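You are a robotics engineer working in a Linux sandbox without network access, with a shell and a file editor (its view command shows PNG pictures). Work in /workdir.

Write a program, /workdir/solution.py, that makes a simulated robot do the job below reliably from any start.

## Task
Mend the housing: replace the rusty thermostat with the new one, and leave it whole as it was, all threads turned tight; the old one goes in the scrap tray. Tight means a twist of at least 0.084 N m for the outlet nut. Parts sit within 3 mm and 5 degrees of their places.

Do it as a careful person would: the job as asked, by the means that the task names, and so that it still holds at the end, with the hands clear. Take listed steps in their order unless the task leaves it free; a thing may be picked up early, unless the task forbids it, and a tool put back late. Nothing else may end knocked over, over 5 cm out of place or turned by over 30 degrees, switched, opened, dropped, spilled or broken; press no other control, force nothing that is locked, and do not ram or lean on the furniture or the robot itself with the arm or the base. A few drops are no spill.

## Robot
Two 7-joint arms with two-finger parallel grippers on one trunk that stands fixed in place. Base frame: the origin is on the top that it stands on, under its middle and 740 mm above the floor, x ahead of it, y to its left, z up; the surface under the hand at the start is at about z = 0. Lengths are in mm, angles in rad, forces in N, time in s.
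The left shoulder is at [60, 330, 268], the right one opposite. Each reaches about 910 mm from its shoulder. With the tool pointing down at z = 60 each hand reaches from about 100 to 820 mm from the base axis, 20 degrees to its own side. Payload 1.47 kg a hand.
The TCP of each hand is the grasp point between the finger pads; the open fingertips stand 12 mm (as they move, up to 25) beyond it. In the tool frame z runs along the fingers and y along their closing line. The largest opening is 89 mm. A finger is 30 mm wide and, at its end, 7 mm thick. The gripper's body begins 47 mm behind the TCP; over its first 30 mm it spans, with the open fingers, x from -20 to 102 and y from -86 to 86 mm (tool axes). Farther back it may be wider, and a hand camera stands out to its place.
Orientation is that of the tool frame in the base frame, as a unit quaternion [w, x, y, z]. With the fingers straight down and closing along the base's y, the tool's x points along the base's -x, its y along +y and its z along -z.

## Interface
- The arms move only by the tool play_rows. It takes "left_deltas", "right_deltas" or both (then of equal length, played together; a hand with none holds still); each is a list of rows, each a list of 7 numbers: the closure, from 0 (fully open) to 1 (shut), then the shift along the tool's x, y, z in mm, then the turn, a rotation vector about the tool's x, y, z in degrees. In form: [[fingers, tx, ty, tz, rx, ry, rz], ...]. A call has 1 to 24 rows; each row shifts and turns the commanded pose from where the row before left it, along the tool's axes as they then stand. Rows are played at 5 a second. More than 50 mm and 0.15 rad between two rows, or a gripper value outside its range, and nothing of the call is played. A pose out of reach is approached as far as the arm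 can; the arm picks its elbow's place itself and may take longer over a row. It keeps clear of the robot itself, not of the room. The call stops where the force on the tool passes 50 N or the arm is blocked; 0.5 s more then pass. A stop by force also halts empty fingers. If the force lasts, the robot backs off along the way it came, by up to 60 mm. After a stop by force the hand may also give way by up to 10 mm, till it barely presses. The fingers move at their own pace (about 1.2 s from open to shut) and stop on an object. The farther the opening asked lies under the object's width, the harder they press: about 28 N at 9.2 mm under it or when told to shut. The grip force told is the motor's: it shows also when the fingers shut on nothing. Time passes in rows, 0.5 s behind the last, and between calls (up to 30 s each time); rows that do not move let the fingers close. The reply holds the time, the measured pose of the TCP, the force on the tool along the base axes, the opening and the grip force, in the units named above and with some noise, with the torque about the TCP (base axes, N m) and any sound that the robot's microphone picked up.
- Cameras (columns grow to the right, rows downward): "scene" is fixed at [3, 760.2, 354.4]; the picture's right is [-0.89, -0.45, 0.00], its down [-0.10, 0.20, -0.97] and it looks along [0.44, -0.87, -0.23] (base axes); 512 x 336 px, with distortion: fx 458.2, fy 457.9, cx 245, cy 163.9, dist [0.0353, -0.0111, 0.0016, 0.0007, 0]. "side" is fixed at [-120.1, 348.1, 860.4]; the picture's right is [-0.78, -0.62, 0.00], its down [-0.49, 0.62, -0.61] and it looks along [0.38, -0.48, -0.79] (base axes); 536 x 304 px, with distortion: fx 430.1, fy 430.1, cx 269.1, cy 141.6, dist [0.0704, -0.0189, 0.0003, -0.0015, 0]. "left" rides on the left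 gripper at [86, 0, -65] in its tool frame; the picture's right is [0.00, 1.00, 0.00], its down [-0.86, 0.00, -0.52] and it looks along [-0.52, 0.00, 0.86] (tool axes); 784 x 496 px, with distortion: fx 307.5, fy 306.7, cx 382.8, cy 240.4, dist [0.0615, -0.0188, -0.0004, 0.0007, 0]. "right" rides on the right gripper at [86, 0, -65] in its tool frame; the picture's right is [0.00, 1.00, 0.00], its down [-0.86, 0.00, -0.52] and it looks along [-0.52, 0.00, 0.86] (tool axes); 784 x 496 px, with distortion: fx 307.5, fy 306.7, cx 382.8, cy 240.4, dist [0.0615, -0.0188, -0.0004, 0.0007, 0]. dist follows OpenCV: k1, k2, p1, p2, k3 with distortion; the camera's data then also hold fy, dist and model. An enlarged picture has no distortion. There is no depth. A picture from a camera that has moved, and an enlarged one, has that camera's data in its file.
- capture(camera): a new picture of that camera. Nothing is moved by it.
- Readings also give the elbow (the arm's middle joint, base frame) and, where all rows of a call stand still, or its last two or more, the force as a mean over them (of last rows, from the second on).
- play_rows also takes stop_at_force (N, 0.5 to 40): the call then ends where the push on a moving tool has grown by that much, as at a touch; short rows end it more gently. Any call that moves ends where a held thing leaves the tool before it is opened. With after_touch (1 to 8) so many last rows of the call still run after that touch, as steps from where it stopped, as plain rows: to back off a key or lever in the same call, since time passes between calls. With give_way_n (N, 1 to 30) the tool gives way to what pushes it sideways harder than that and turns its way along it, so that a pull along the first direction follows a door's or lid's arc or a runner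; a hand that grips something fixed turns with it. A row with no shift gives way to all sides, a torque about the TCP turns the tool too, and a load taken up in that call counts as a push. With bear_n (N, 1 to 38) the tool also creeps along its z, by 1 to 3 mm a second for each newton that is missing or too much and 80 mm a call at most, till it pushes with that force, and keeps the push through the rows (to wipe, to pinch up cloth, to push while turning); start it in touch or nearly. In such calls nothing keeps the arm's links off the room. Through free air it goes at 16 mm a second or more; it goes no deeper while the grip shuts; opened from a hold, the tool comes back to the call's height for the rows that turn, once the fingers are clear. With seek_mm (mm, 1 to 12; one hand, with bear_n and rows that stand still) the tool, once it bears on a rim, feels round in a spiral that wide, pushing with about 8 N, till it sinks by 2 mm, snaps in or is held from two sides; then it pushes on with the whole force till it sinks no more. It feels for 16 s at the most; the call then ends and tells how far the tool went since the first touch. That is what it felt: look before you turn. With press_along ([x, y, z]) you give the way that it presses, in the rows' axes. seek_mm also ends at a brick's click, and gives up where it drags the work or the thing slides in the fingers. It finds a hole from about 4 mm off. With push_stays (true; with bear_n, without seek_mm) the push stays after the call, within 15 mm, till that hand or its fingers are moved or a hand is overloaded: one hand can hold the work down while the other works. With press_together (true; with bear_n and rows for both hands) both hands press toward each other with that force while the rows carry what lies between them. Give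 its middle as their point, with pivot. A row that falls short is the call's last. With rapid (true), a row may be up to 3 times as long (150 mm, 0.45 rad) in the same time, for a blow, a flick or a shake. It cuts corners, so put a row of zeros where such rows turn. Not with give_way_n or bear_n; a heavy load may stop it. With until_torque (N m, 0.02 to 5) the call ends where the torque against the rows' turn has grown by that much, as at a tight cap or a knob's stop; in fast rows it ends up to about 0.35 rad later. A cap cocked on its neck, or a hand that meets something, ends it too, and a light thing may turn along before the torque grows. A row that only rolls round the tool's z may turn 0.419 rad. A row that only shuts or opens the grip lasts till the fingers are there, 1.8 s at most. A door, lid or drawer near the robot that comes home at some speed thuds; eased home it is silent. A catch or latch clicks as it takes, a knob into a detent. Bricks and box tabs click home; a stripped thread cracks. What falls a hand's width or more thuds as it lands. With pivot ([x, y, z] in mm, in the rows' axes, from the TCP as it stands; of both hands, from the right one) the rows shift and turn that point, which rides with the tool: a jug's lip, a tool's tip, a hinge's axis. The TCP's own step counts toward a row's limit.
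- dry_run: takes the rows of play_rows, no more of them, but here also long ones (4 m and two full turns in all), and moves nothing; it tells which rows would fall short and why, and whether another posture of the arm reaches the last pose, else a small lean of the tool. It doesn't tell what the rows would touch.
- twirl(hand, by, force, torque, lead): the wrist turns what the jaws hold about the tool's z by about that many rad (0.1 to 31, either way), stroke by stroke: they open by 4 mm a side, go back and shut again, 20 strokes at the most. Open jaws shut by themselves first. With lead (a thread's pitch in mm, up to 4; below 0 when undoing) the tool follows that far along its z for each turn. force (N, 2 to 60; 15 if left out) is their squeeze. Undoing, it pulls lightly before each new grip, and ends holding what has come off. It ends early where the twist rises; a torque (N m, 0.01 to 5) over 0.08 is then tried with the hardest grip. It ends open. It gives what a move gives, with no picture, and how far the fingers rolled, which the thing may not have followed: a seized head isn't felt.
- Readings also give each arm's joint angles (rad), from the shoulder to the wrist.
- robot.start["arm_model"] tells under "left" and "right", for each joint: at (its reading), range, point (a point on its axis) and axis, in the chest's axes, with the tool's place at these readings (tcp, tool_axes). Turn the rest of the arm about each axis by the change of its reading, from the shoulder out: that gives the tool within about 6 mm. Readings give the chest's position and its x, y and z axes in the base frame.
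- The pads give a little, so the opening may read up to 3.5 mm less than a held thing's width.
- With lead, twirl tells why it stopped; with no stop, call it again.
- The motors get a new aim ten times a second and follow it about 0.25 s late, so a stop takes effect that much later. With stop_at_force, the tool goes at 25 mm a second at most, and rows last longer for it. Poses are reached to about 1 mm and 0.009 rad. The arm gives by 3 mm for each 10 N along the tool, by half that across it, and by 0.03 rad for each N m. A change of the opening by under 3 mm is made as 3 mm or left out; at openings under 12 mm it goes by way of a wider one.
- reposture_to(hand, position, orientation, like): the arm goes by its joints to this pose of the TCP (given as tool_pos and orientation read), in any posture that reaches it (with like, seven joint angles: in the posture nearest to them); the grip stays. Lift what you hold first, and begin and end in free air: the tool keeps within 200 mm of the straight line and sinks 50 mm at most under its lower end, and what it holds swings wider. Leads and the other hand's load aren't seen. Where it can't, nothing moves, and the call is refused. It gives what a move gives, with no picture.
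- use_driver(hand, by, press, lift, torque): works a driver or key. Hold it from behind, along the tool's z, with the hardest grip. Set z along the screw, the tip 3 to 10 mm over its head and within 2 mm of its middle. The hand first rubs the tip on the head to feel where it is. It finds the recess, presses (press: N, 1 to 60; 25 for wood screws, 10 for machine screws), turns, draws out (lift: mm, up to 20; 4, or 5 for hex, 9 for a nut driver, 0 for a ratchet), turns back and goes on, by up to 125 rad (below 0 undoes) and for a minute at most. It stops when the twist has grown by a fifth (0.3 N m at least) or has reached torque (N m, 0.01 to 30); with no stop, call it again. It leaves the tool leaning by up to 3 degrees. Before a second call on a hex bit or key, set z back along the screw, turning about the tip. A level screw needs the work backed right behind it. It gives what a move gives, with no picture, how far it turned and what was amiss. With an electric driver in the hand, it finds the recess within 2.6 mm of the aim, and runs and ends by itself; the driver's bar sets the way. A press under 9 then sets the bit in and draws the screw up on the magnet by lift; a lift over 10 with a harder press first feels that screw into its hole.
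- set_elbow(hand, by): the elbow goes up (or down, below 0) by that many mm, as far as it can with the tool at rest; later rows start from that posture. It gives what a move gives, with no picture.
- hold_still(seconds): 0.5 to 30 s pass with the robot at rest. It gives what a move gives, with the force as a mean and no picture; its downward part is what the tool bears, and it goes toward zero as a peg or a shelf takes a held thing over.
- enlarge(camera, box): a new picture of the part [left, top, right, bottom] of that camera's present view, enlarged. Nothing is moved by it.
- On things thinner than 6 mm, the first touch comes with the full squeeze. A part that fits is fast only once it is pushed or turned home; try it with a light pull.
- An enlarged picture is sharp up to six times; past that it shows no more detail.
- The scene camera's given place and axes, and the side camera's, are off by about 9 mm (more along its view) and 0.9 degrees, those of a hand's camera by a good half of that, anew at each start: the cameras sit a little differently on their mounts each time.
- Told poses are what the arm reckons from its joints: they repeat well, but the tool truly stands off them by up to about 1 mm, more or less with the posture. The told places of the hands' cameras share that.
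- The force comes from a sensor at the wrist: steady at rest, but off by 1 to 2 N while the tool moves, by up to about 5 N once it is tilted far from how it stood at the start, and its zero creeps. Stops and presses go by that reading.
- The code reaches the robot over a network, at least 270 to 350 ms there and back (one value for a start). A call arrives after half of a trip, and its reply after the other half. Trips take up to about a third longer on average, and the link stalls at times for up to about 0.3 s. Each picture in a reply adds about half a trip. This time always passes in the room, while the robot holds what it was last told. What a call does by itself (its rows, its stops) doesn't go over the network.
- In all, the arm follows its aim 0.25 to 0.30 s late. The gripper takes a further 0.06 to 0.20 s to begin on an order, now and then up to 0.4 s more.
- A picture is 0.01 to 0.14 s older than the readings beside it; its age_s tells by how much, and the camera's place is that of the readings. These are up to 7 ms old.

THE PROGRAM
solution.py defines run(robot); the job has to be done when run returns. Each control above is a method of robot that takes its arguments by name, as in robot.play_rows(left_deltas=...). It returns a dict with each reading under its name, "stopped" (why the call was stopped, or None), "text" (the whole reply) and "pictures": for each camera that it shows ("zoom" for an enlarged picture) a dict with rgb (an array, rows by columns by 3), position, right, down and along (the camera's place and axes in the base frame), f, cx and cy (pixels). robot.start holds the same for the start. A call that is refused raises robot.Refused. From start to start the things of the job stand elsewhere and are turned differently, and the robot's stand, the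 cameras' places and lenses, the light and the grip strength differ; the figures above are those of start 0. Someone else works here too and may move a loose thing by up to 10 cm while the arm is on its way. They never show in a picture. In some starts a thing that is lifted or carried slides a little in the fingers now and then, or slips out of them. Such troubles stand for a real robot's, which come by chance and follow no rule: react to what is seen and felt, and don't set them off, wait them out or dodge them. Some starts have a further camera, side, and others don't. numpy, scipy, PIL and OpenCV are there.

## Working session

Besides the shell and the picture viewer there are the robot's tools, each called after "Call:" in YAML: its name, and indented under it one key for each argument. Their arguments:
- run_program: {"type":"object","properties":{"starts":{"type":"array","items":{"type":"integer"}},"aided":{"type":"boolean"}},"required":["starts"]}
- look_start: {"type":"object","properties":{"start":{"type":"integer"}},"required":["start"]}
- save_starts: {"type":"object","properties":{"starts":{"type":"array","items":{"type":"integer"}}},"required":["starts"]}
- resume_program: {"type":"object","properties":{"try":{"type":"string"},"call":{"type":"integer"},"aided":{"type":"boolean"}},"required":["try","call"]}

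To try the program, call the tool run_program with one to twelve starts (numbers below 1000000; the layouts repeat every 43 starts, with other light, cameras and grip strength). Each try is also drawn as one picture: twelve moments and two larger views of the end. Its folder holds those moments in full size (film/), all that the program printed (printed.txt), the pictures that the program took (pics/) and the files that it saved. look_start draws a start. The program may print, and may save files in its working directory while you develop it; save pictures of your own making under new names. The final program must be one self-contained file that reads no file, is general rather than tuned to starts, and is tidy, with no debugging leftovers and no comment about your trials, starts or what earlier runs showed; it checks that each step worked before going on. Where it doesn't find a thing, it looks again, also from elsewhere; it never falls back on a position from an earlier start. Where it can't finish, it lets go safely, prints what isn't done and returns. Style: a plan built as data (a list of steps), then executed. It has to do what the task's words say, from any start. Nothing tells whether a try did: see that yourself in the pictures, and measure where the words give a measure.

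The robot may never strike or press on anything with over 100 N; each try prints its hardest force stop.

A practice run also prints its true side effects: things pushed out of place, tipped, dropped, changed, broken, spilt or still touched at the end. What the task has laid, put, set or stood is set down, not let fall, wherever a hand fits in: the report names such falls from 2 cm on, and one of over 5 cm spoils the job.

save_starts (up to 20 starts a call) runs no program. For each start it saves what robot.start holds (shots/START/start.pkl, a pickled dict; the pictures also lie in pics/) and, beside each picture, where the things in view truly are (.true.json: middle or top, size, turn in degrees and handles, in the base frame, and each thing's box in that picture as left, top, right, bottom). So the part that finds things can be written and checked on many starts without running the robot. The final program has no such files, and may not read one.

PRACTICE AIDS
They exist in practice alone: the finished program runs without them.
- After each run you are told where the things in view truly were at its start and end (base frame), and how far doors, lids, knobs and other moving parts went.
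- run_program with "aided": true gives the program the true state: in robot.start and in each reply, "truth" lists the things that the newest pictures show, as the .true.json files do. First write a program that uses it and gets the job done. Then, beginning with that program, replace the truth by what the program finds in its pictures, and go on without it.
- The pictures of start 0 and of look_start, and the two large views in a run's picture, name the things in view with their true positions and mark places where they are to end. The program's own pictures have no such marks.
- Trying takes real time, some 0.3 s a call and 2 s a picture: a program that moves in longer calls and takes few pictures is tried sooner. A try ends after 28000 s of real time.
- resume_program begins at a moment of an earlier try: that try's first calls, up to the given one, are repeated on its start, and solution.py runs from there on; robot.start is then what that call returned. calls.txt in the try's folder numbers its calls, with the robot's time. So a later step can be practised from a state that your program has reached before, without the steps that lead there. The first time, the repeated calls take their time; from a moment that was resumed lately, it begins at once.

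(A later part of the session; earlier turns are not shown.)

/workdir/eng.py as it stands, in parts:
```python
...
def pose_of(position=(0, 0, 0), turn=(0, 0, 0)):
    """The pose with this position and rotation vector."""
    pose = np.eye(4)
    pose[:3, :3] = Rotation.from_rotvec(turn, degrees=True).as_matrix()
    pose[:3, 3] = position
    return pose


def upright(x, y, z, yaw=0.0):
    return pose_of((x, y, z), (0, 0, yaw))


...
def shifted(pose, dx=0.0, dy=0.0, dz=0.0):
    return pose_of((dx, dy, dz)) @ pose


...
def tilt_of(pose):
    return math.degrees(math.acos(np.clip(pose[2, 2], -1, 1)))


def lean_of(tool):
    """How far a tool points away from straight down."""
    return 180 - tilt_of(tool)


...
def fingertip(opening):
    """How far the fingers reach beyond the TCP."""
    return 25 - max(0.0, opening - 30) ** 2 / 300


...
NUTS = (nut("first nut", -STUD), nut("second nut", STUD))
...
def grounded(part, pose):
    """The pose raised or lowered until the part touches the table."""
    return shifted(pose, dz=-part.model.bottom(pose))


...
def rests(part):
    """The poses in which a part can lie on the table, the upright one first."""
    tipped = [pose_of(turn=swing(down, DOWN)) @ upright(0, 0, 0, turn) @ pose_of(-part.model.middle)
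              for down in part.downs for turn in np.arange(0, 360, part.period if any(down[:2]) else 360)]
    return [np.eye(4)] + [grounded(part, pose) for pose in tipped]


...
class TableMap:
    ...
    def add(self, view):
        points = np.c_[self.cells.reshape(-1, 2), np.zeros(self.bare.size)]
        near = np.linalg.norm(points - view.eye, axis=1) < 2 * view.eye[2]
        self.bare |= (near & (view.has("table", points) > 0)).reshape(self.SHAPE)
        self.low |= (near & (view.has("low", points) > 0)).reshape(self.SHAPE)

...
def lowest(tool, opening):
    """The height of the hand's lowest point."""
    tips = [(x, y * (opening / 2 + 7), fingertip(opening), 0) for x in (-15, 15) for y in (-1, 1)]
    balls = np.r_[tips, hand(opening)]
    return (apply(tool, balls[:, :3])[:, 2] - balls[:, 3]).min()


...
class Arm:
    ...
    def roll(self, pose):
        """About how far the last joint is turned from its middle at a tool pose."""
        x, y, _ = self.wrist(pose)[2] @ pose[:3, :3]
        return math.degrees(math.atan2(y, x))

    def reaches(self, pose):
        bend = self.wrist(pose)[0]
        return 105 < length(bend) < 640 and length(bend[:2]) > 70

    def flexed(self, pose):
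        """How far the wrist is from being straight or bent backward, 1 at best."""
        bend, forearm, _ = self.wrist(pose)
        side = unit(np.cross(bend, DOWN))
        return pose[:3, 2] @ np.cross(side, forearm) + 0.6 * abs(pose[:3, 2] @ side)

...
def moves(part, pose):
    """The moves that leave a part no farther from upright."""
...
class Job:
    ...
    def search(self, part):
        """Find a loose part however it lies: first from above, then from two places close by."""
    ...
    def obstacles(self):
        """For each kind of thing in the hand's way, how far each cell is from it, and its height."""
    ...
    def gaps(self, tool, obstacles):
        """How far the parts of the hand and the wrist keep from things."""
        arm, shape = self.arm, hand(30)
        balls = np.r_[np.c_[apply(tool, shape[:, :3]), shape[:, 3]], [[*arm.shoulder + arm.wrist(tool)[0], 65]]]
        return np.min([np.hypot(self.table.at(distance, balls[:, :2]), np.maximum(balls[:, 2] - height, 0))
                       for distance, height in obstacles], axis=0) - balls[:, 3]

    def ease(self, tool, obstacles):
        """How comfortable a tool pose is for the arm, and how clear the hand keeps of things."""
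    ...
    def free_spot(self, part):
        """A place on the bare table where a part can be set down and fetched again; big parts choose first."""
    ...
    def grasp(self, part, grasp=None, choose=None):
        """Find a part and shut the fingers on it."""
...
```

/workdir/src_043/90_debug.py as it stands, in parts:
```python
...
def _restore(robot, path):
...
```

```bash
cd /workdir && sed -n 572,700p runs/043_start232/log.txt | cut -c1-260 | grep -v "every row" | head -120
```

```text
setback (screw on the second nut): the second nut has slipped out of the fingers
 722.9 #284 r grip<free_hand<recover       [413.4 31.5 174.9 y-175.3 t0.2] told-cmd [ 0.71  0.39 -1.74] F [0.3, -0.1, 0.4] Tz 0.0 w 12.0 q3,7 26 45
 724.4 #285 r move<travel<go<look_from<locate [449.1 31.3 205.0 y-175.3 t0.0] told-cmd [ 0.31  1.02 -1.65] F [0.5, -0.6, 0.6] Tz 0.01 w 12.0 q3,7 25 43
       #286 look err [-0.18  1.14 -2.73 -0.34  0.27  0.09] <new thermostat [449.0, 30.0, 56.0] 180.0 0> <outlet gasket [450.0, 17.0, 64.0] 0.0 0> <water outlet [450.0, 46.0, 102.0] -1.0 0> <outlet nut [400.0, 30.0, 90.0] 36.0 0> <outlet nut [329.0, 50.0, 5.0] 
           fit model [449.5 31.0 0.1 y-0.2 t0.1] sup 0.81 moved [ 0.5  -0.32  0.13]
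           fit model [449.6 31.0 0.1 y-0.2 t0.1] sup 0.80 moved [ 0.01 -0.    0.12]
           fit second nut [498.2 30.9 88.6 y-0.1 t0.0] sup 0.22 moved [-0.35  0.14  3.49]
           fit second nut [498.5 30.9 85.1 y19.0 t0.0] sup 0.20 moved [-0.02  0.19 -0.01]
           fit second nut [498.4 30.5 87.8 y23.4 t0.0] sup 0.18 moved [-0.19 -0.24  2.63]
           fit second nut [498.3 30.8 91.3 y4.6 t0.0] sup 0.29 moved [-0.24  0.11  2.19]
           fit second nut [498.3 30.7 91.3 y13.5 t0.0] sup 0.30 moved [-0.21 -0.08  2.15]
           fit second nut [498.3 31.1 90.8 y54.6 t0.1] sup 0.26 moved [-0.22  0.33  1.7 ]
           fit second nut [498.5 30.8 93.3 y5.6 t0.0] sup 0.33 moved [-0.05  0.1   0.2 ]
           fit second nut [498.5 30.6 93.5 y12.5 t0.0] sup 0.34 moved [-0.03 -0.14  0.33]
           fit second nut [498.4 31.1 93.8 y57.0 t0.0] sup 0.33 moved [-0.13  0.35  0.67]
 728.1 #287 r move<travel<go<look_from<search [414.2 31.4 205.0 y-175.4 t0.0] told-cmd [ 0.26  0.76 -1.96] F [0.1, -0.6, 0.3] Tz 0.0 w 60.4 q3,7 26 44
       #288 look err [-0.16  0.84 -2.59 -0.36  0.41  0.11] <new thermostat [449.0, 30.0, 56.0] 180.0 0> <outlet gasket [450.0, 17.0, 64.0] 0.0 0> <water outlet [450.0, 46.0, 102.0] -1.0 0> <outlet nut [400.0, 30.0, 90.0] 36.0 0> <outlet nut [329.0, 50.0, 5.0] 
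           fit second nut [330.0 51.0 10.3 y-42.8 t142.9] sup 0.88 moved [ 0.05 -0.04 -0.04]
           fit second nut [330.5 51.0 11.8 y-131.6 t10.5] sup 0.84 moved [-0.03 -0.04  0.01]
           fit second nut [330.1 51.0 10.2 y-30.1 t140.2] sup 0.88 moved [ 0.1  -0.07 -0.08]
           fit second nut [331.0 51.0 11.1 y6.7 t139.7] sup 0.85 moved [ 0.11  0.05 -0.08]
           fit second nut [329.6 51.1 11.1 y-146.5 t26.7] sup 0.86 moved [-0.06  0.    0.03]
           fit second nut [329.2 51.2 9.9 y-27.6 t0.0] sup 0.83 moved [ 2.14 -0.88 -1.42]
           fit second nut [329.2 51.2 10.0 y-48.6 t0.0] sup 0.83 moved [ 2.1  -0.87 -1.4 ]
           fit second nut [329.2 51.1 9.9 y-70.8 t0.0] sup 0.81 moved [ 2.13 -0.91 -1.43]
           fit second nut [326.7 51.5 1.3 y112.3 t0.0] sup 0.62 moved [-0.35 -0.53  0.2 ]
           fit second nut [327.0 51.8 1.1 y130.7 t0.0] sup 0.58 moved [-0.1  -0.25  0.06]
           fit second nut [326.8 51.5 1.2 y156.7 t0.0] sup 0.58 moved [-0.3  -0.52  0.18]
 739.5 #289 r move<travel<go<close_views<search [287.6 40.4 129.4 y-40.0 t0.0] told-cmd [-0.17  0.13 -1.55] F [-0.1, -0.3, 0.2] Tz 0.01 w 60.4 q3,7 33 -81
 742.5 #290 r feel<travel<go<close_views<search [287.6 40.4 79.4 y-40.0 t0.0] told-cmd [-0.23 -0.52 -1.65] F [0.2, -0.7, 0.7] Tz 0.0 w 60.4 q3,7 32 -76
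       #291 look err [ 0.2  -0.99 -2.17 -0.33  0.02  0.16] <new thermostat [449.0, 30.0, 56.0] 180.0 0> <outlet gasket [450.0, 17.0, 64.0] 0.0 0> <water outlet [450.0, 46.0, 102.0] -1.0 0> <outlet nut [400.0, 30.0, 90.0] 36.0 0> <outlet nut [329.0, 50.0, 5.0] 
 746.9 #292 r feel<close_views<search<stand_up<grasp [332.6 94.0 79.3 y-40.0 t0.0] told-cmd [-0.39 -0.3  -2.35] F [0.4, -0.5, 0.2] Tz 0.0 w 60.4 q3,7 29 -72
       #293 look err [-0.25 -0.62 -2.85 -0.54  0.13  0.3 ] <new thermostat [449.0, 30.0, 56.0] 180.0 0> <outlet gasket [450.0, 17.0, 64.0] 0.0 0> <water outlet [450.0, 46.0, 102.0] -1.0 0> <outlet nut [400.0, 30.0, 90.0] 36.0 0> <outlet nut [329.0, 50.0, 5.0] 
           fit second nut [328.8 50.9 9.9 y-1.6 t2.3] sup 0.85 moved [-0.06  0.01  0.01]
           fit second nut [328.8 51.0 9.9 y5.2 t0.0] sup 0.81 moved [-0.06  0.3   0.05]
           fit second nut [328.8 51.1 10.0 y1.9 t0.0] sup 0.82 moved [-0.15  0.31  0.1 ]
           fit second nut [328.7 51.1 10.0 y-4.3 t0.0] sup 0.81 moved [-0.25  0.32  0.15]
           fit second nut [328.9 50.5 -0.0 y174.9 t0.0] sup 0.46 moved [ 0.02 -0.26  0.38]
           fit second nut [329.0 50.7 -0.1 y-179.4 t0.0] sup 0.47 moved [ 0.14 -0.02  0.37]
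           fit second nut [329.0 50.9 -0.0 y-174.7 t0.0] sup 0.48 moved [0.09 0.14 0.42]
           fit second nut [328.8 51.0 9.9 y-56.6 t1.9] sup 0.84 moved [ 0.    0.06 -0.02]
           fit second nut [328.7 51.0 10.0 y123.1 t1.8] sup 0.85 moved [ 0.02  0.04 -0.01]
           fit second nut [328.5 51.3 10.5 y-177.1 t2.2] sup 0.85 moved [-0.03  0.02 -0.08]
           fit second nut [328.7 51.1 10.0 y-116.7 t2.1] sup 0.85 moved [ 0.03 -0.02  0.01]
           fit second nut [328.8 51.0 9.9 y-176.8 t1.9] sup 0.85 moved [0.01 0.03 0.01]
           fit second nut [328.8 51.1 10.0 y-113.9 t0.0] sup 0.82 moved [-0.03  0.13 -0.08]
           fit second nut [328.8 51.1 10.0 y-117.9 t0.0] sup 0.82 moved [-0.09  0.12 -0.06]
           fit second nut [328.6 51.1 10.2 y-122.1 t0.0] sup 0.81 moved [-0.3   0.2   0.13]
           fit second nut [328.8 50.7 0.2 y55.8 t0.0] sup 0.47 moved [-0.07 -0.28  0.42]
           fit second nut [328.9 50.9 0.1 y62.4 t0.0] sup 0.47 moved [ 0.01 -0.08  0.38]
           fit second nut [329.0 51.0 -0.0 y66.2 t0.0] sup 0.47 moved [0.16 0.02 0.22]
 758.4 #296 r move<travel<go<turn_over<stand_up [328.7 51.1 120.2 y-28.0 t0.0] told-cmd [-0.27  0.1  -1.45] F [0.1, -0.5, 0.2] Tz 0.0 w 27.6 q3,7 32 -92
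 761.4 #297 r feel<travel<go<turn_over<stand_up [328.7 51.0 70.2 y-28.0 t0.0] told-cmd [-0.17 -0.76 -1.45] F [0.1, -0.4, 0.5] Tz 0.01 w 27.6 q3,7 30 -88
       #298 look err [ 0.35 -0.8  -1.65 -0.43  0.13  0.11] <new thermostat [449.0, 30.0, 56.0] 180.0 0> <outlet gasket [450.0, 17.0, 64.0] 0.0 0> <water outlet [450.0, 46.0, 102.0] -1.0 0> <outlet nut [400.0, 30.0, 90.0] 36.0 0> <outlet nut [329.0, 50.0, 5.0] 
           fit second nut [328.6 51.1 10.0 y2.0 t0.1] sup 0.85 moved [-0.14  0.08  0.  ]
 763.4 #299 r feel<close_on<turn_over<stand_up<grasp [328.5 51.2 62.2 y-28.0 t0.1] told-cmd [-0.59 -0.45 -1.25] F [0.3, -0.3, 0.6] Tz 0.01 w 27.6 q3,7 30 -87
 766.4 #300 r feel<close_on<turn_over<stand_up<grasp [328.6 51.2 25.2 y-28.0 t0.1] told-cmd [-0.52 -0.48 -1.34] F [0.1, -0.1, 0.5] Tz 0.0 w 27.6 q3,7 27 -84
 768.1 #301 r grip<close_on<turn_over<stand_up<grasp [328.6 51.2 25.2 y-28.0 t0.1] told-cmd [-0.52 -0.68 -1.24] F [-0.1, -0.2, 0.7] Tz 0.0 w 13.1 q3,7 27 -84
 770.4 #302 r feel<lift<turn_over<stand_up [328.6 51.2 50.2 y-28.0 t0.1] told-cmd [ 0.1  -0.56 -1.45] F [0.2, -0.1, 0.5] Tz 0.0 w 13.1 q3,7 29 -87
 776.2 #303 r move<travel<go<set_down<turn_over [585.1 -35.0 120.5 y-84.9 t0.1] told-cmd [ 0.69  1.2  -1.76] F [0.3, -0.2, 0.6] Tz 0.0 w 12.7 q3,7 16 -60
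 779.2 #304 r feel<travel<go<set_down<turn_over [585.0 -35.0 70.5 y-84.9 t0.1] told-cmd [ 0.21  0.56 -1.96] F [0.0, -0.5, 0.5] Tz 0.0 w 12.7 q3,7 15 -59
       #305 look err [ 0.31  0.2  -2.54 -0.43  0.21  0.23] <new thermostat [449.0, 30.0, 56.0] 180.0 0> <outlet gasket [450.0, 17.0, 64.0] 0.0 0> <water outlet [450.0, 46.0, 102.0] -1.0 0> <outlet nut [400.0, 30.0, 90.0] 36.0 0> <outlet nut [585.0, -36.0, 50.0
           fit second nut [585.2 -34.1 55.1 y-54.7 t0.3] sup 0.54 moved [ 0.25 -0.07  0.67]
           fit second nut [584.8 -34.0 48.8 y-54.7 t0.4] sup 0.34 moved [-0.11 -0.01  0.42]
           fit second nut [585.0 -34.0 42.6 y-54.8 t0.3] sup 0.25 moved [0.07 0.02 0.23]
 781.2 #306 r move<set_down<turn_over<stand_up<grasp [584.7 -34.9 66.8 y-85.0 t0.3] told-cmd [ 0.52  0.27 -1.85] F [0.2, -0.3, 0.0] Tz 0.0 w 12.7 q3,7 15 -58
 783.6 #307 r feel<set_down<turn_over<stand_up<grasp [584.7 -34.9 38.8 y-85.0 t0.3] told-cmd [-0.03  0.37 -1.65] F [0.1, -0.2, 0.3] Tz 0.0 w 12.7 q3,7 14 -58
 786.3 #308 r feel<set_down<turn_over<stand_up<grasp [584.7 -34.8 24.9 y-85.0 t0.3] told-cmd [ 0.28  0.63 -1.65] F [0.6, 0.0, 1.0] Tz 0.0 w 12.7 q3,7 14 -57 stopped in row 10 (right hand): the force on the tool changed by as much as was asked; the commanded po
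 787.6 #309 r grip<back_off<let_go<set_down<turn_over [584.7 -34.8 24.9 y-85.0 t0.3] told-cmd [ 0.18  0.63 -1.75] F [0.5, -0.1, 0.5] Tz 0.0 w 28.3 q3,7 14 -57
 789.2 #310 r move<back_off<let_go<set_down<turn_over [584.5 -34.8 69.9 y-85.0 t0.3] told-cmd [ 0.28  0.1  -1.75] F [0.3, -0.5, 0.1] Tz 0.01 w 28.3 q3,7 15 -58
 791.1 #311 r move<travel<go<look_from<search [585.0 -35.0 205.0 y-85.0 t0.0] told-cmd [ 0.12  1.65 -1.56] F [-0.4, -0.1, 0.5] Tz 0.0 w 60.4 q3,7 17 -61
       #312 look err [ 0.13  1.33 -2.19 -0.46  0.21  0.29] <new thermostat [449.0, 30.0, 56.0] 180.0 0> <outlet gasket [450.0, 17.0, 64.0] 0.0 0> <water outlet [450.0, 46.0, 102.0] -1.0 0> <outlet nut [400.0, 30.0, 90.0] 36.0 0> <outlet nut [585.0, -37.0, 5.0]
           fit second nut [585.0 -34.9 10.2 y137.8 t27.3] sup 1.00 moved [ 0.02  0.09 -0.04]
           fit second nut [585.2 -34.6 11.2 y21.0 t22.8] sup 1.00 moved [ 0.    0.01 -0.02]
           fit second nut [585.1 -35.0 10.3 y44.4 t24.2] sup 1.00 moved [ 0.04  0.07 -0.04]
           fit second nut [585.1 -35.2 9.8 y-133.7 t15.8] sup 1.00 moved [ 0.    0.01 -0.01]
           fit second nut [585.2 -35.3 9.8 y-138.7 t6.8] sup 0.90 moved [ 0.    0.07 -0.03]
           fit second nut [585.1 -35.3 10.1 y58.1 t0.0] sup 0.89 moved [ 0.61  1.72 -0.61]
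           fit second nut [585.1 -35.2 10.1 y38.3 t0.0] sup 0.91 moved [ 0.63  1.75 -0.61]
           fit second nut [585.1 -35.2 10.1 y25.4 t0.0] sup 0.92 moved [ 0.59  1.73 -0.62]
           fit second nut [584.9 -36.5 0.3 y-155.2 t0.0] sup 0.54 moved [ 0.4   0.44 -0.08]
           fit second nut [585.0 -36.6 0.3 y-138.1 t0.0] sup 0.54 moved [ 0.52  0.41 -0.08]
           fit second nut [584.8 -36.6 0.4 y-120.6 t0.0] sup 0.53 moved [ 0.32  0.37 -0.07]
 800.0 #313 r move<travel<go<close_views<search [596.6 6.2 129.5 y-160.0 t0.1] told-cmd [ 0.29  0.88 -1.78] F [0.4, 0.4, 0.7] Tz -0.01 w 60.4 q3,7 6 14
 802.9 #314 r feel<travel<go<close_views<search [596.6 6.2 79.5 y-160.0 t0.1] told-cmd [ 0.05  0.81 -2.08] F [0.4, -0.6, 0.4] Tz 0.0 w 60.4 q3,7 5 14
       #315 look err [-0.65  0.81 -2.79 -0.27  0.08  0.29] <new thermostat [449.0, 30.0, 56.0] 180.0 0> <outlet gasket [450.0, 17.0, 64.0] 0.0 0> <water outlet [450.0, 46.0, 102.0] -1.0 0> <outlet nut [400.0, 30.0, 90.0] 36.0 0> <outlet nut [585.0, -37.0, 5.0]
 807.2 #316 r feel<close_views<search<stand_up<grasp [620.5 -59.6 79.5 y-160.0 t0.0] told-cmd [-0.1   0.99 -1.34] F [0.2, -0.3, 0.1] Tz 0.0 w 60.4 q3,7 5 8
       #317 look err [-0.92  1.16 -2.21 -0.16  0.04  0.29] <new thermostat [449.0, 30.0, 56.0] 180.0 0> <outlet gasket [450.0, 17.0, 64.0] 0.0 0> <water outlet [450.0, 46.0, 102.0] -1.0 0> <outlet nut [400.0, 30.0, 90.0] 36.0 0> <outlet nut [585.0, -37.0, 5.0]
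           fit second nut [584.9 -35.4 10.2 y55.3 t1.0] sup 0.90 moved [-0.02 -0.02 -0.  ]
           fit second nut [584.9 -35.4 10.3 y64.7 t0.0] sup 0.90 moved [ 0.13 -0.07  0.07]
           fit second nut [584.8 -35.4 10.2 y57.4 t0.0] sup 0.90 moved [ 0.04 -0.06 -0.04]
           fit second nut [584.8 -35.4 10.2 y50.9 t0.0] sup 0.87 moved [ 0.04 -0.03 -0.05]
           fit second nut [584.8 -35.3 -0.1 y-127.0 t0.0] sup 0.43 moved [-0.    0.03 -0.  ]
           fit second nut [583.8 -35.3 0.4 y-125.9 t0.0] sup 0.40 moved [-0.93  0.02  0.5 ]
           fit second nut [584.9 -35.5 -0.1 y-115.9 t0.0] sup 0.45 moved [ 0.11 -0.13 -0.05]
           fit second nut [584.7 -35.4 10.0 y123.2 t1.7] sup 0.91 moved [ 0.02 -0.01  0.02]
           fit second nut [584.8 -35.4 10.1 y-56.0 t2.0] sup 0.90 moved [ 0.01 -0.    0.01]
           fit second nut [584.7 -35.4 10.0 y-59.7 t1.1] sup 0.92 moved [ 0.04 -0.    0.03]
           fit second nut [584.8 -35.4 10.2 y-115.5 t1.6] sup 0.90 moved [-0.    0.02  0.01]
           fit second nut [584.7 -35.5 10.0 y3.0 t2.0] sup 0.90 moved [0.02 0.01 0.02]
           fit second nut [584.9 -35.4 10.2 y-52.9 t0.0] sup 0.90 moved [0.21 0.09 0.2 ]
           fit second nut [584.8 -35.4 10.2 y-57.9 t0.0] sup 0.91 moved [0.18 0.11 0.15]
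           fit second nut [584.8 -35.4 10.1 y-65.9 t0.0] sup 0.89 moved [0.13 0.12 0.11]
           fit second nut [584.6 -35.4 -0.4 y115.8 t0.0] sup 0.44 moved [-0.04  0.13 -0.09]
           fit second nut [583.8 -35.7 0.1 y113.2 t0.0] sup 0.40 moved [-0.88 -0.14  0.4 ]
           fit second nut [585.0 -35.5 -0.1 y125.5 t0.0] sup 0.46 moved [0.3  0.03 0.18]
 822.3 #320 r move<travel<go<turn_over<stand_up [584.8 -35.4 120.4 y-147.9 t0.0] told-cmd [-0.45  0.75 -1.31] F [0.1, -0.3, 0.2] Tz 0.0 w 28.3 q3,7 8 0
 825.2 #321 r feel<travel<go<turn_over<stand_up [584.9 -35.4 70.4 y-147.9 t0.0] told-cmd [ 0.42  0.45 -1.91] F [0.3, -0.2, 0.7] Tz -0.01 w 28.3 q3,7 7 1
       #322 look err [-0.06  0.01 -2.45 -0.24  0.07  0.1 ] <new thermostat [449.0, 30.0, 56.0] 180.0 0> <outlet gasket [450.0, 17.0, 64.0] 0.0 0> <water outlet [450.0, 46.0, 102.0] -1.0 0> <outlet nut [400.0, 30.0, 90.0] 36.0 0> <outlet nut [585.0, -37.0, 5.0]
           fit second nut [584.9 -35.8 10.1 y-57.9 t0.2] sup 0.87 moved [ 0.12 -0.41 -0.05]
 827.1 #323 r feel<close_on<turn_over<stand_up<grasp [584.9 -35.7 62.4 y-147.9 t0.2] told-cmd [-0.06  0.55 -1.31] F [0.4, -0.4, 0.2] Tz -0.01 w 28.3 q3,7 7 1
 830.0 #324 r feel<close_on<turn_over<stand_up<grasp [584.8 -35.8 25.4 y-147.9 t0.2] told-cmd [ 0.19  0.13 -2.01] F [0.2, -0.5, 0.4] Tz 0.0 w 28.3 q3,7 7 1
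 831.7 #325 r grip<close_on<turn_over<stand_up<grasp [584.8 -35.8 25.4 y-147.9 t0.2] told-cmd [ 0.19  0.33 -1.61] F [0.3, -0.2, 0.6] Tz -0.01 w 12.7 q3,7 7 1
 834.1 #326 r feel<lift<turn_over<stand_up [584.8 -35.9 50.4 y-147.9 t0.2] told-cmd [-0.09  0.19 -1.91] F [0.5, -0.6, -0.3] Tz -0.01 w 12.7 q3,7 7 0
 837.2 #327 r move<travel<go<set_down<turn_over [523.1 -17.2 172.5 y-143.8 t0.5] told-cmd [0. 0. 0.] F [0.0, -0.2, 0.3] Tz 0.0 w 0.0 q3,7 10 1 heard: thud stopped in row 11 (right hand): the held thing left the tool; the commanded pose is now the measured one
setback (screw on the second nut): the second nut has slipped out of the fingers
 838.7 #328 r grip<free_hand<recover       [523.1 -17.2 172.5 y-143.8 t0.5] told-cmd [ 0.   0.  -0.1] F [-0.1, -0.3, 0.2] Tz 0.0 w 12.0 q3,7 10 1
 840.5 #329 r move<travel<go<look_from<locate [449.5 31.0 205.0 y-143.8 t0.0] told-cmd [-0.17  0.03 -0.23] F [-0.1, 0.0, 0.2] Tz 0.0 w 12.0 q3,7 14 9
       #330 look err [-0.75 -0.28 -1.15 -0.33  0.01 -0.17] <new thermostat [449.0, 30.0, 56.0] 180.0 0> <outlet gasket [450.0, 17.0, 64.0] 0.0 0> <water outlet [450.0, 46.0, 102.0] -1.0 0> <outlet nut [400.0, 30.0, 90.0] 36.0 0> <outlet nut [557.0, -27.0, 5.0]
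           fit model [449.6 30.9 0.1 y-0.3 t0.0] sup 0.73 moved [ 0.06 -0.09  0.09]
```

```bash
cd /workdir && cat t52.py; cat dv.py; cat t29.py; cat src/90_debug.py
```

```text
from t29 import *
seen=set(); k=0
for pat in sys.argv[1:]:
  for run,st,far,close in cases(pat):
    part=STEP[st]
    if part not in s.NUTS: continue
    vs=[V(run,n) for n in close]; mid=(vs[0].tool[:3,3]+vs[1].tool[:3,3])/2
    T=[t for v in vs+[V(run,n) for n in far[-1:]] for t in v.truth if 'nut' in t['name'] and 'centre' in t]
    if not T: continue
    t=min(T,key=lambda t:length(np.array(t['centre'][:2])-mid[:2])); c=np.array(t['centre'],float)
    key=(run,tuple((c//8).astype(int)),close[0]//400)
    if length(c[:2]-mid[:2])>60 or key in seen or c[2]>70: continue
    seen.add(key)
    j=s._restore(R,f'runs/{run}/state{st}.pkl'); j.seated.discard(part); j.upset.add(part); t0=time.time()
    with contextlib.redirect_stdout(io.StringIO()): pose,sc=j.sighting(part,vs,c+(3,-3,0),35)
    print(run,close[0],'h',round(mid[2]),'true',c.astype(int),t['tilt'],t['yaw'],'|',pose is not None and f(pose),round(sc,2),'%.0fs'%(time.time()-t0),flush=True)
from eng import *
import pickle
def campose(pic):
    T=np.eye(4); R=np.c_[pic['right'],pic['down'],pic['along']]; u,s,vt=np.linalg.svd(R); T[:3,:3]=u@vt; T[:3,3]=pic['position']; return T
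CAM=np.eye(4); CAM[:3,:3]=np.c_[[0,1,0],[-.8565,0,-.5162],[-.5162,0,.8565]]; CAM[:3,3]=[86,0,-65]
def load(run,name,w=88.8):
    d=pickle.load(open(f'/workdir/runs/{run}/{name}.pkl','rb')); pic=d['pic']; T=campose(pic); st=d['st']; h=d.get('h')
    if h:
        w=st[h+'_gripper_width']; q=st[h+'_orientation']; tool=np.eye(4); tool[:3,:3]=Rotation.from_quat([*q[1:],q[0]]).as_matrix(); tool[:3,3]=st[h+'_tool_pos']
    else: tool=T@inverse(CAM)
    v=View(pic,T,fingers(w).at(tool)); v.told=T; v.tool=tool; v.truth=st.get('truth',[]); v.name=run+'/'+name; v.w=w
    return v
def draw(v,items,scale=2,box=None,screen=Model(),pad=30):
    L=[Lines(v,m,p,2,screen) for m,p in items]
    px=np.concatenate([l.pixels for l in L])
    if box is None:
        if len(px)==0: box=[0,0,784,496]
        else:
            lo=np.maximum(px.min(0)-pad,0).astype(int); hi=np.minimum(px.max(0)+pad,v.size).astype(int); box=[*lo,*hi]
    x0,y0,x1,y1=box; scale=min(784/(x1-x0),600/(y1-y0))
    im=(255*(v.rgb[y0:y1,x0:x1]/255.)**0.75).astype(np.uint8)
    im=cv2.resize(im,None,fx=scale,fy=scale,interpolation=cv2.INTER_CUBIC)
    for l in L:
        if not len(l.pixels): continue
        o,c=l.matches()
        for p,oo,cc in zip(l.pixels,o,c):
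            q=((p-[x0,y0]+0.5)*scale-0.5)*16
            cv2.circle(im,(int(q[0]),int(q[1])),16,(0,255,0) if cc>0.5 and abs(oo)<0.8 else (255,0,0),-1,cv2.LINE_AA,4)
    out=np.zeros((600,784,3),np.uint8); im=im[:600,:784]; out[:im.shape[0],:im.shape[1]]=im
    cv2.putText(out,getattr(v,'name',''),(5,18),0,0.6,(255,255,0),1)
    return out
def sheet(ims,nc=2,name='/tmp/o.png'):
    ims=list(ims)
    while len(ims)%nc: ims.append(ims[0]*0)
    im=np.vstack([np.hstack(ims[i:i+nc]) for i in range(0,len(ims),nc)])
    if im.shape[1]>1600: im=cv2.resize(im,None,fx=1600/im.shape[1],fy=1600/im.shape[1],interpolation=cv2.INTER_AREA)
    cv2.imwrite(name,im[...,::-1])
def V(run,n):
    d=pickle.load(open(f'/workdir/runs/{run}/v{n}.pkl','rb')); pic=dict(d['pic']); pic['rgb']=cv2.imdecode(pic['rgb'],1)
    v=View(pic,d['pose'],fingers(d['w']).at(d['tool']),d['tool']); v.truth=d['truth']; v.name=f'{run}/{n}'; v.w=d["w"]; v.n=n; return v
def F(run): return pickle.load(open(f'/workdir/runs/{run}/fits.pkl','rb'))
def f(p): return f"[{p[0,3]:.1f} {p[1,3]:.1f} {p[2,3]:.1f} y{yaw_of(p):.1f} t{tilt_of(p):.1f}]"
np.set_printoptions(suppress=True, precision=2, linewidth=200)
# offline: lumps in the look-out pictures and sighting in the close pairs after each drop
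from dv import *
import solution as s, re, glob, io, contextlib, time, sys
class R: start=None
KEY={'first nut':'nut','second nut':'nut','outlet':'water','gasket':'gasket','rusty thermostat':'rusty','new thermostat':'new th'}
STEP={3:s.NEW,4:s.NUTS[0],5:s.NUTS[1],6:s.OUTLET,7:s.GASKET,8:s.RUSTY,9:s.NEW,10:s.GASKET,11:s.OUTLET,12:s.NUTS[0],13:s.NUTS[1]}
def cases(pattern):
    for d in sorted(glob.glob(f'runs/{pattern}')):
        run=d[5:]; st=None; who=''; far=[]; close=[]; done=set()
        for l in open(d+'/log.txt'):
            if m:=re.match(r'=== STEP (\d+)',l): st=int(m[1]); far=[]; close=[]
            elif m:=re.match(r' *[\d.]+ #\d+ \w (\S+)',l): who=m[1]
            elif l.startswith('setback'): far=[]; close=[]
            elif m:=re.match(r' +#(\d+) look',l):
                if 'close_look' in who or 'close_views' in who:
                    close.append(int(m[1]))
                    if len(close)==2: yield run,st,list(far),close; close=[]
                elif 'search' in who: far.append(int(m[1]))
if __name__=='__main__':
  seen=set(); ims=[]
  for run,st,far,close in cases(sys.argv[1]):
    part=STEP[st]; vs=[V(run,n) for n in close]; mid=(vs[0].tool[:3,3]+vs[1].tool[:3,3])/2
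    T=[t for t in vs[0].truth if KEY[part.name] in t['name'] and 'centre' in t]
    if not T: continue
    t=min(T,key=lambda t:length(np.array(t['centre'][:2])-mid[:2])); c=np.array(t['centre'],float)
    key=(run,part.name,tuple((c//8).astype(int)))
    if length(c[:2]-mid[:2])>75 or key in seen: continue
    seen.add(key)
    j=s._restore(R,f'runs/{run}/state{st}.pkl'); j.seated.discard(part); j.upset.add(part); t0=time.time()
    with contextlib.redirect_stdout(io.StringIO()):
        fv=[V(run,n) for n in far[:2]]; tr=[j.traces(part,v) for v in fv]
        rank=[[round(length(p[:2]-c[:2])) for p in j.lumps(part,tr[:k+1],fv[0].tool[:3,3],(130,220)[k])] for k in range(len(tr))]
        t1=time.time(); pose,sc=j.sighting(part,vs,c+(8,-8,0))
    print(run[4:],close[0],part.name,'true',c.astype(int),t['tilt'],'|',pose is not None and f(pose),round(sc,2),'lumps',rank,'%.0f+%.0fs'%(t1-t0,time.time()-t1),flush=True)


# ================================================================ development harness
import pickle, os, sys, time, traceback, inspect
np.set_printoptions(suppress=True, precision=2, linewidth=200)
_ALL = {p.name: p for p in (HOUSING, TRAY, *NUTS, OUTLET, GASKET, RUSTY, NEW)}
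_S = dict(calls=0, t=0.0, pics=0, truth=[])
def _f(p): return f"[{p[0,3]:.1f} {p[1,3]:.1f} {p[2,3]:.1f} y{yaw_of(p):.1f} t{min(tilt_of(p),180-tilt_of(p)) if tilt_of(p)>150 else tilt_of(p):.1f}]"
class _Rob:
    def __init__(s, r): s._r = r; s.start = r.start; s.Refused = r.Refused
    def __getattr__(s, n):
        f = getattr(s._r, n)
        def g(**k):
            _S['calls'] += 1
            rep = f(**k)
            if n == 'dry_run': print('       dry', len(list(k.values())[0]), rep['text'][:150].replace('\n', ' '))
            elif n not in ('play_rows', 'capture', 'hold_still'): print(f"{rep.get('time', 0):6.1f} #{_S['calls']} {n} {k} ->", {q: rep.get(f"{k.get('hand')}_{q}") for q in ('tool_pos', 'elbow', 'wrist_torque', 'gripper_width')}, *[l[:300] for l in rep['text'].split('\n') if not l.startswith(('left_', 'right_', 'chest', 'time'))])
            _S['t'] = rep.get('time', _S['t']); _S['truth'] = rep.get('truth', _S['truth']); _S['last'] = rep
            return rep
        return g
def _who(n=2):
    return '<'.join(fr.function for fr in inspect.stack(0)[1:8] if not fr.function.startswith('_') and fr.function not in ('attempt','run','<genexpr>','<listcomp>'))[:40]
_play = Arm.play
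def _dplay(self, rows, **o):
    r = _play(self, rows, **o)
    ex = [l[:130] for l in _S['last']['text'].split('\n') if not l.startswith(('left_', 'right_', 'chest', 'time', 'hardest')) and 'joints allow' not in l]
    print(f"{_S['t']:6.1f} #{_S['calls']} {self.side[0]} {_who():28s} {_f(self.pose)} told-cmd {self.told()[:3,3]-self.command[:3,3]} F {self.reading('wrist_force')} Tz {self.reading('wrist_torque')[2]} w {self.width} q3,7 {math.degrees(self.reading('joint angles')[2]):.0f} {math.degrees(self.reading('joint angles')[6]):.0f}", *ex)
    return r
Arm.play = _dplay
_look = Arm.look
def _dlook(self, free=True):
    v = _look(self, free); _S['pics'] += 1; v.n = _S['calls']
    pic = dict(_S['last']['pictures'][self.side]); pic['rgb'] = cv2.imencode('.png', np.asarray(pic['rgb']))[1]
    pickle.dump(dict(pic=pic, pose=v.pose, tool=v.tool, w=self.width, truth=_S['truth']), open(f"v{v.n}.pkl", 'wb'))
    print(f"       #{v.n} look err {self.error}", ' '.join(f"<{t['name']} {t['centre']} {t['yaw']} {t['tilt']}>" for t in _S['truth'] if 'centre' in t and not any(k in t['name'] for k in ('leaflet', 'board', 'tray'))))
    return v
Arm.look = _dlook
_fit = fit; _FITS = []
def fit(model, pose, views, spread, screen=Model(), reaches=(14, 6, 3, 2, 2)):
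    p, s = _fit(model, pose, views, spread, screen, reaches)
    if len(reaches) > 3:
        name = next((k for k, q in _ALL.items() if q.model is model), 'model')
        print(f"           fit {name} {_f(p)} sup {s:.2f} moved {p[:3,3]-pose[:3,3]}")
        _FITS.append((views[0].n, name, p, s, pose))
    return p, s
def _state(job):
    enc = lambda d: {k.name: v for k, v in d.items()}
    st = {k: v for k, v in job.__dict__.items() if k not in ('arms', 'arm', 'idle', 'table', 'poses', 'scores', 'seated', 'held', 'upset', 'grasped')}
    return dict(rest=st, arms=[{k: v for k, v in a.__dict__.items() if k != 'robot'} for a in job.arms], arm=job.arm and job.arm.side,
                table=job.table.__dict__, poses=enc(job.poses), scores=enc(job.scores), seated=[p.name for p in job.seated], held=job.held and job.held.name, calls=_S['calls'], upset=[p.name for p in job.upset], grasped=job.grasped and dict(job.grasped.__dict__))
def _restore(robot, path):
    st = pickle.load(open(path, 'rb')); job = Job.__new__(Job); job.__dict__.update(st['rest'])
    job.arms = []
    for d in st['arms']:
        a = Arm.__new__(Arm); a.__dict__.update(d); a.robot = robot; job.arms.append(a)
    job.arm = next((a for a in job.arms if a.side == st['arm']), None)
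    job.idle = next((a for a in job.arms if a.side != st['arm']), None)
    job.table = TableMap(); job.table.__dict__.update(st['table'])
    job.poses = {_ALL[k]: v for k, v in st['poses'].items() if k in _ALL}; job.scores = {_ALL[k]: v for k, v in st['scores'].items() if k in _ALL}
    job.seated = {_ALL[k] for k in st['seated']}; job.held = _ALL.get(st['held']); _S['calls'] = st['calls']
    job.upset = {_ALL[k] for k in st.get('upset', [])}; job.__dict__.setdefault('balks', []); job.grasped = Grasp(**st['grasped']) if st.get('grasped') else None
    return job
_fh = Job.follow_hold
def _dfh(self, view):
    h = self.hold; r = _fh(self, view); d = inverse(h) @ self.hold
    if length(d[:3, 3]) > 2 or length(turn_of(d)) > 3: print('SLIDE', self.held.name, d[:3, 3], turn_of(d))
    return r
Job.follow_hold = _dfh
_tg = Job.tighten
def _dtg(self):
    r = _tg(self); print('twists', round(r, 3), 'w', self.arm.width); return r
Job.tighten = _dtg
_attempt = attempt
def attempt(job, *step):
    i = [s[0] for s in PLAN].index(step[0])
    pickle.dump(_state(job), open(f'state{i}.pkl', 'wb'))
    print(f"=== STEP {i} {step[0]} after call {_S['calls']} t {_S['t']} cpu {time.process_time():.0f}")
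    if i >= _STOP:
        if _EXPERIMENT: _EXPERIMENT(job)
        raise KeyboardInterrupt
    r = _attempt(job, *step)
    if i == 2: print('MOUNT', job.arm.mount[:3, 3], turn_of(job.arm.mount), _f(job.poses[HOUSING]), {k.name: (_f(job.poses[k]), round(v, 2)) for k, v in job.scores.items()})
    return r
_run = run
def run(robot):
    global Job
    robot = _Rob(robot); out = sys.stdout; sys.stdout = open('log.txt', 'w', buffering=1)
    try:
        if _RESUME:
            job = _restore(robot, _RESUME[0]); _S['job'] = job
            if _EXPERIMENT: _EXPERIMENT(job)
            else:
                for step in PLAN[_RESUME[1]:]:
                    if not attempt(job, *step): print('NOT DONE'); break
        else: _run(robot)
    except KeyboardInterrupt: print('STOPPED HERE', _S['calls'])
    except Exception: traceback.print_exc(file=sys.stdout)
    pickle.dump(_FITS, open('fits.pkl', 'wb')); print('END', _S['t'], _S['calls'], 'pics', _S['pics'], 'cpu', time.process_time())
    sys.stdout = out; L = open('log.txt').read().split('\n')
    print('\n'.join([l[:120] for l in L if l.startswith(('setback', 'NOT DONE', 'END', 'STOPPED', 'SLIDE')) or 'Error' in l][-5:]))
def _drop(job, speed=(0, 0, 0)):
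    """Let the held thing fall while the hand moves at that speed (mm a row, base axes)."""
    arm = job.arm; local = np.array(speed, float) @ arm.command[:3, :3]; rows = [arm.row(local)] * 2
    arm.opening = min(job.grasped.width + 14, FULL_OPENING); rows += [arm.row(local)] * 3 + [arm.row()] * 2
    arm.play(rows); arm.grip(0)
def _tr(job, key):
    v = job.arm.look(); return v, [(t['centre'], t['yaw'], t['tilt'], t['size']) for t in _S['truth'] if key in t['name'] and 'centre' in t]
_STOP = 99; _RESUME = None; _EXPERIMENT = None
def _slipped(part, step, call, last=99):
    def go(job):
        _S['calls'] = call
        arm = job.arm; arm.readings.update(arm.robot.start); arm.command = arm.told(); arm.error = np.zeros(6); arm.opening = 0
        job.seated.discard(part); job.held, job.hold, job.grasped = part, inverse(part.grasp.tool), part.grasp
        try: job.check_hold()
        except Setback as e:
            print('setback', e)
            job.recover(e, part)
        for s in PLAN[step:last + 1]:
            if not attempt(job, *s): print('NOT DONE'); break
    return go
```

```bash
cd /workdir && sh mk.sh '' && cat > t53.py <<'E'
from t29 import *
part=s.NUTS[1]
pose=s.grounded(part, s.pose_of((0,0,0),(180,0,0)))
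ms=sorted(s.moves(part,pose),key=lambda m:m.cost)
print(len(ms))
import collections
c=collections.Counter(round(tilt_of(m.rest)) for m in ms); print(c)
seen=collections.Counter()
for m in ms:
    k=round(tilt_of(m.rest)); seen[k]+=1
    if seen[k]<=8:
        t=pose@m.grasp.tool; r=m.release@m.grasp.tool
        print(k, round(m.cost), 'pick lean',round(s.lean_of(t)),'low',round(s.lowest(t,m.grasp.opening),1),'rel lean',round(s.lean_of(r)),'low',round(s.lowest(r,m.grasp.opening),1),'rel tilt',round(tilt_of(m.release)), m.grasp.width)
E
python3 t53.py; sed -n 1,206p src/10_solids.py | grep -n -A22 "def nut_model\|def gripper\|def fingertip\|def fingers"
```

```text
324
Counter({180: 312, 90: 12})
180 357 pick lean 0 low 0.5 rel lean 0 low 0.5 rel tilt 180 14
180 357 pick lean 0 low 0.5 rel lean 0 low 0.5 rel tilt 180 14
180 357 pick lean 0 low 0.5 rel lean 0 low 0.5 rel tilt 180 14
180 357 pick lean 0 low 0.5 rel lean 0 low 0.5 rel tilt 180 14
180 357 pick lean 0 low 0.5 rel lean 0 low 0.5 rel tilt 180 14
180 357 pick lean 0 low 0.5 rel lean 0 low 0.5 rel tilt 180 14
180 357 pick lean 0 low 0.5 rel lean 0 low 0.5 rel tilt 180 14
180 357 pick lean 0 low 0.5 rel lean 0 low 0.5 rel tilt 180 14
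90 360 pick lean 60 low -0.7 rel lean 15 low -3.5 rel tilt 105 14
90 360 pick lean 60 low -0.7 rel lean 15 low -3.5 rel tilt 105 14
90 360 pick lean 60 low -0.7 rel lean 15 low -3.5 rel tilt 105 14
90 360 pick lean 60 low -0.7 rel lean 15 low -3.5 rel tilt 105 14
90 360 pick lean 60 low -0.7 rel lean 15 low -3.5 rel tilt 105 14
90 360 pick lean 60 low -0.7 rel lean 15 low -3.5 rel tilt 105 14
90 376 pick lean 12 low -2.5 rel lean 63 low -7.8 rel tilt 105 14
90 376 pick lean 12 low -2.5 rel lean 63 low -7.8 rel tilt 105 14
183:def nut_model():
184-    return (prism(dots(0, 8.3, count=24), 0.8, (-1, 1)) + prism(dots(0.8, 6.5, count=6), 10.3)
185-            + hole(dots(10.3, 4.1, count=16)) + hole(dots(0, 4.1, count=16), DOWN)
186-            + hole(dots(0, 8.3, count=24), DOWN))
187-
188-
189-def thermostat_model():
190-    return (prism(dots(24.3, 27, count=60), 26.5)
191-            + prism(dots(0, 14.3, count=32), 2, (0, 0)) + prism(dots(2, 14, count=16), 24.3).blind()
192-            + solid(dots(26.5, 18.6, count=40), dots(30.5, 16, count=40), (1, 1))
193-            + solid(oblong(26.5, -19, 19, -6, 6), oblong(42.2, -13, 13, -6, 6), (-1, 1)))
194-
195-
196-def tray_model():
197-    return (solid(oblong(0, -73, 73, -73, 73, 11), oblong(27, -75, 75, -75, 75, 11))
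198-            + patch("brass", oblong(15, -60, 60, -60, 60), dots(15, 55))
199-            + patch("table", oblong(15, -92, 92, -50, 50), oblong(15, -50, 50, -92, 92)))
200-
201-
202-def blob(colour, z, inner, outer):
203-    """Patches for a lump of one colour that stands alone on the table."""
204-    return patch(colour, dots(z, inner), dots(z, inner / 2, count=4)) + patch("table", dots(z, outer, count=12))
205-
```

```bash
cd /workdir && cat > t54.py <<'E'
import glob,re
for d in sorted(glob.glob('runs/03[4-9]_*')+glob.glob('runs/04*')):
    try: L=open(d+'/log.txt').read().split('\n')
    except: continue
    st=None; lastfit=None; out=[]
    for i,l in enumerate(L):
        if m:=re.match(r'=== STEP (\d+)',l): st=int(m[1])
        if m:=re.match(r' +fit (\w+ nut) \[(\S+) (\S+) (\S+) y\S+ t(\S+)\]',l): lastfit=m
        if 'grip<close_on<turn_over' in l and st in (4,5,12,13) and lastfit:
            t=re.search(r' t([\d.]+)\]',l)[1]
            out.append(f"l{i+1} z{lastfit[4]} t{lastfit[5]} lean{t} w{re.search(r' w (\S+)',l)[1]}")
    if out: print(d[5:],'|'.join(out))
E
python3 t54.py
```

```text
040_start130 l726 z1.2 t0.3 lean23.9 w13.0
040_start150 l687 z11.0 t4.6 lean4.6 w13.3
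041_start142 l383 z11.8 t0.7 lean120.3 w14.8
041_start156 l719 z6.9 t83.3 lean9.9 w9.9|l758 z6.8 t92.9 lean6.1 w9.9|l798 z6.9 t93.6 lean9.7 w14.8
041_start178 l221 z10.3 t3.1 lean143.3 w12.8|l262 z9.8 t18.1 lean11.2 w13.2|l333 z9.3 t24.3 lean12.0 w13.5|l511 z10.1 t15.4 lean145.3 w13.2|l550 z10.1 t4.9 lean4.9 w14.8
041_start186 l642 z1.2 t2.7 lean2.7 w14.8
042_start241 l822 z7.2 t89.9 lean6.2 w9.9|l879 z6.0 t90.2 lean5.8 w14.7
042_start244 l181 z7.4 t89.9 lean6.0 w14.9|l239 z9.8 t0.2 lean11.8 w14.9|l298 z10.3 t0.0 lean12.0 w14.9|l355 z9.5 t0.1 lean11.9 w14.9|l413 z9.8 t0.3 lean11.7 w13.2|l469 z9.5 t0.2 lean11.8 w13.2|l544 z9.6 t0.1 lean11.9 w14.9|l600 z9.9 t0.1 lean11.9 w13.2|l659 z9.7 t0.2 lean11.9 w13.2|l717 z9.3 t0.1 lean11.9 w13.2|l773 z9.5 t0.3 lean11.7 w14.9|l829 z10.5 t0.1 lean11.9 w12.7|l966 z9.5 t0.3 lean11.7 w12.7|l1022 z9.8 t0.2 lean11.9 w14.9|l1079 z9.8 t0.1 lean11.9 w14.9|l1140 z10.0 t0.2 lean11.9 w14.9|l1197 z10.1 t0.1 lean12.0 w13.2|l1256 z9.6 t0.4 lean11.7 w12.7|l1330 z9.9 t0.2 lean11.8 w14.9|l1389 z9.5 t0.1 lean11.9 w14.9|l1446 z9.9 t0.1 lean11.9 w12.7|l1503 z9.8 t0.3 lean11.7 w12.7|l1559 z9.5 t0.0 lean12.0 w12.7|l1616 z10.3 t0.2 lean11.8 w14.9
042_start246 l833 z6.4 t90.2 lean18.0 w9.9|l893 z5.9 t89.8 lean5.7 w14.7
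043_start232 l631 z10.0 t0.1 lean0.1 w13.1|l688 z10.1 t0.2 lean0.2 w12.7|l750 z10.3 t0.0 lean0.1 w14.8|l807 z9.7 t0.1 lean0.1 w13.1|l876 z9.6 t0.2 lean11.9 w13.1|l933 z9.8 t0.2 lean0.2 w13.1|l990 z9.8 t0.2 lean12.0 w13.1|l1047 z10.4 t0.1 lean0.1 w14.8|l1110 z9.6 t0.2 lean0.2 w14.8|l1167 z10.3 t0.2 lean0.1 w14.8|l1224 z9.9 t0.2 lean0.2 w13.1|l1281 z10.2 t0.1 lean0.0 w13.1|l1338 z9.5 t0.3 lean0.3 w12.7|l1396 z10.1 t0.2 lean0.2 w12.7
```

```bash
cd /workdir && cat > t55.py <<'E'
from t29 import *
import collections
j=s._restore(R,'runs/043_start232/state13.pkl')
j.seated.discard(s.NUTS[1])
obst=j.obstacles()
for part in (s.NUTS[1], s.NEW, s.OUTLET):
    done=set()
    for rest in s.rests(part)[1:]:
        k=round(tilt_of(rest))
        if k in done: continue
        done.add(k); t0=time.time()
        ms=sorted(s.moves(part,rest),key=lambda m:m.cost)
        by=collections.defaultdict(list)
        for m in ms: by[round(tilt_of(m.rest))].append(m)
        out=[]
        for kk,L in sorted(by.items()):
            m=L[0]
            es=[j.ease(upright(300,-130,0,y)@rest@m.grasp.tool,obst) for y in range(0,360,30)]
            out.append(f"->{kk}: cost {m.cost:.0f} lean {s.lean_of(rest@m.grasp.tool):.0f}/{s.lean_of(m.release@m.grasp.tool):.0f} ease max {max(es):.0f} med {np.median(es):.0f}")
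        print(part.name,k,'%.1fs'%(time.time()-t0)); print('   '+'\n   '.join(out))
E
python3 t55.py
```

```text
second nut 90 0.5s
   ->0: cost 100 lean 6/69 ease max 178 med 138
   ->90: cost 217 lean 6/6 ease max 178 med 138
second nut 180 0.4s
   ->90: cost 360 lean 60/15 ease max 5 med -153
   ->180: cost 357 lean 0/0 ease max 111 med 93
new thermostat 64 2.0s
   ->0: cost -19 lean 28/36 ease max 160 med 31
   ->64: cost 174 lean 4/4 ease max 155 med 109
new thermostat 143 0.9s
   ->64: cost 210 lean 35/44 ease max 153 med 124
   ->143: cost 253 lean 1/1 ease max 127 med 104
new thermostat 180 3.5s
   ->143: cost 261 lean 24/13 ease max 167 med 35
   ->180: cost 290 lean 0/0 ease max 116 med 100
outlet 52 7.4s
   ->0: cost -39 lean 28/24 ease max 178 med 166
   ->52: cost 150 lean 4/4 ease max 169 med 144
outlet 120 0.8s
   ->0: cost 91 lean 53/57 ease max 127 med -96
   ->120: cost 238 lean 6/6 ease max 172 med 129
outlet 141 0.2s
   ->0: cost 172 lean 51/60 ease max 173 med 116
   ->52: cost 334 lean 69/58 ease max 176 med -217
   ->120: cost 275 lean 21/28 ease max 174 med 154
   ->141: cost 279 lean 9/9 ease max 179 med 167
```

```bash
cd /workdir && cat > t56.py <<'E'
from t29 import *
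j=s._restore(R,'runs/043_start232/state13.pkl')
part=s.NUTS[1]; j.seated.discard(part)
obst=j.obstacles(); print(j.arm.side, j.free_spot(part))
rest=[r for r in s.rests(part) if tilt_of(r)>170][0]
ms=[m for m in sorted(s.moves(part,rest),key=lambda m:m.cost) if tilt_of(m.rest)<100]
for spot in ((300,-130),(585,-35),(329,50)):
  for m in ms[::6]:
    for nm,t in (('pick',rest@m.grasp.tool),('rel',m.release@m.grasp.tool)):
        y=max(range(0,360,15),key=lambda y:j.ease(upright(*spot,0,y)@t,obst)); T=upright(*spot,0,y)@t
        print(spot,nm,round(m.cost),'lean',round(s.lean_of(t)),'cam x up',t[2,0].round(2),'z',t[2,3].round(1),'ease',round(j.ease(T,obst)),'gaps',j.gaps(T,obst).round(),'roll',round(j.arm.roll(T)),'flex',round(j.arm.flexed(T),2),j.arm.reaches(shifted(T,dz=45)))
print([ (round(x),) for x in [s.fingertip(w) for w in (10,14,28,50,88)]])
E
python3 t56.py; grep -n -A8 "def fingertip\|def gripper" src/10_solids.py
```

```text
right [345. 140.]
(300, -130) pick 360 lean 60 cam x up 0.87 z 24.8 ease 15 gaps [97. 25. 25. 33. 60. 35.] roll 163 flex 1.07 True
(300, -130) rel 360 lean 15 cam x up -0.26 z 24.5 ease 174 gaps [ 42.  33.  43.  78. 127.  78.] roll -62 flex 0.5 True
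(300, -130) pick 376 lean 12 cam x up -0.21 z 25.1 ease 171 gaps [ 23.  28.  44.  52.  78. 130.] roll 3 flex 0.63 True
(300, -130) rel 376 lean 63 cam x up 0.89 z 16.9 ease -22 gaps [89. 15. 15. 20. 43. 65.] roll 164 flex 1.15 True
(585, -35) pick 360 lean 60 cam x up 0.87 z 24.8 ease 156 gaps [93. 25. 25. 33. 57. 52.] roll 131 flex 1.1 True
(585, -35) rel 360 lean 15 cam x up -0.26 z 24.5 ease 176 gaps [ 42.  43.  43.  77. 108. 120.] roll -35 flex 1.01 True
(585, -35) pick 376 lean 12 cam x up -0.21 z 25.1 ease 178 gaps [30. 33. 44. 61. 72. 95.] roll 13 flex 0.95 True
(585, -35) rel 376 lean 63 cam x up 0.89 z 16.9 ease 126 gaps [98. 15. 15. 20. 43. 64.] roll 135 flex 1.05 True
(329, 50) pick 360 lean 60 cam x up 0.87 z 24.8 ease 69 gaps [56. 25. 24. 33. 38. 26.] roll -151 flex 1.16 True
(329, 50) rel 360 lean 15 cam x up -0.26 z 24.5 ease 175 gaps [42. 43. 29. 47. 67. 93.] roll 45 flex 0.8 True
(329, 50) pick 376 lean 12 cam x up -0.21 z 25.1 ease 174 gaps [33. 44. 34. 42. 61. 90.] roll 61 flex 0.69 True
(329, 50) rel 376 lean 63 cam x up 0.89 z 16.9 ease 29 gaps [62. 15. 15. 20. 42. 16.] roll -151 flex 1.15 True
[(25,), (25,), (25,), (24,), (14,)]
```

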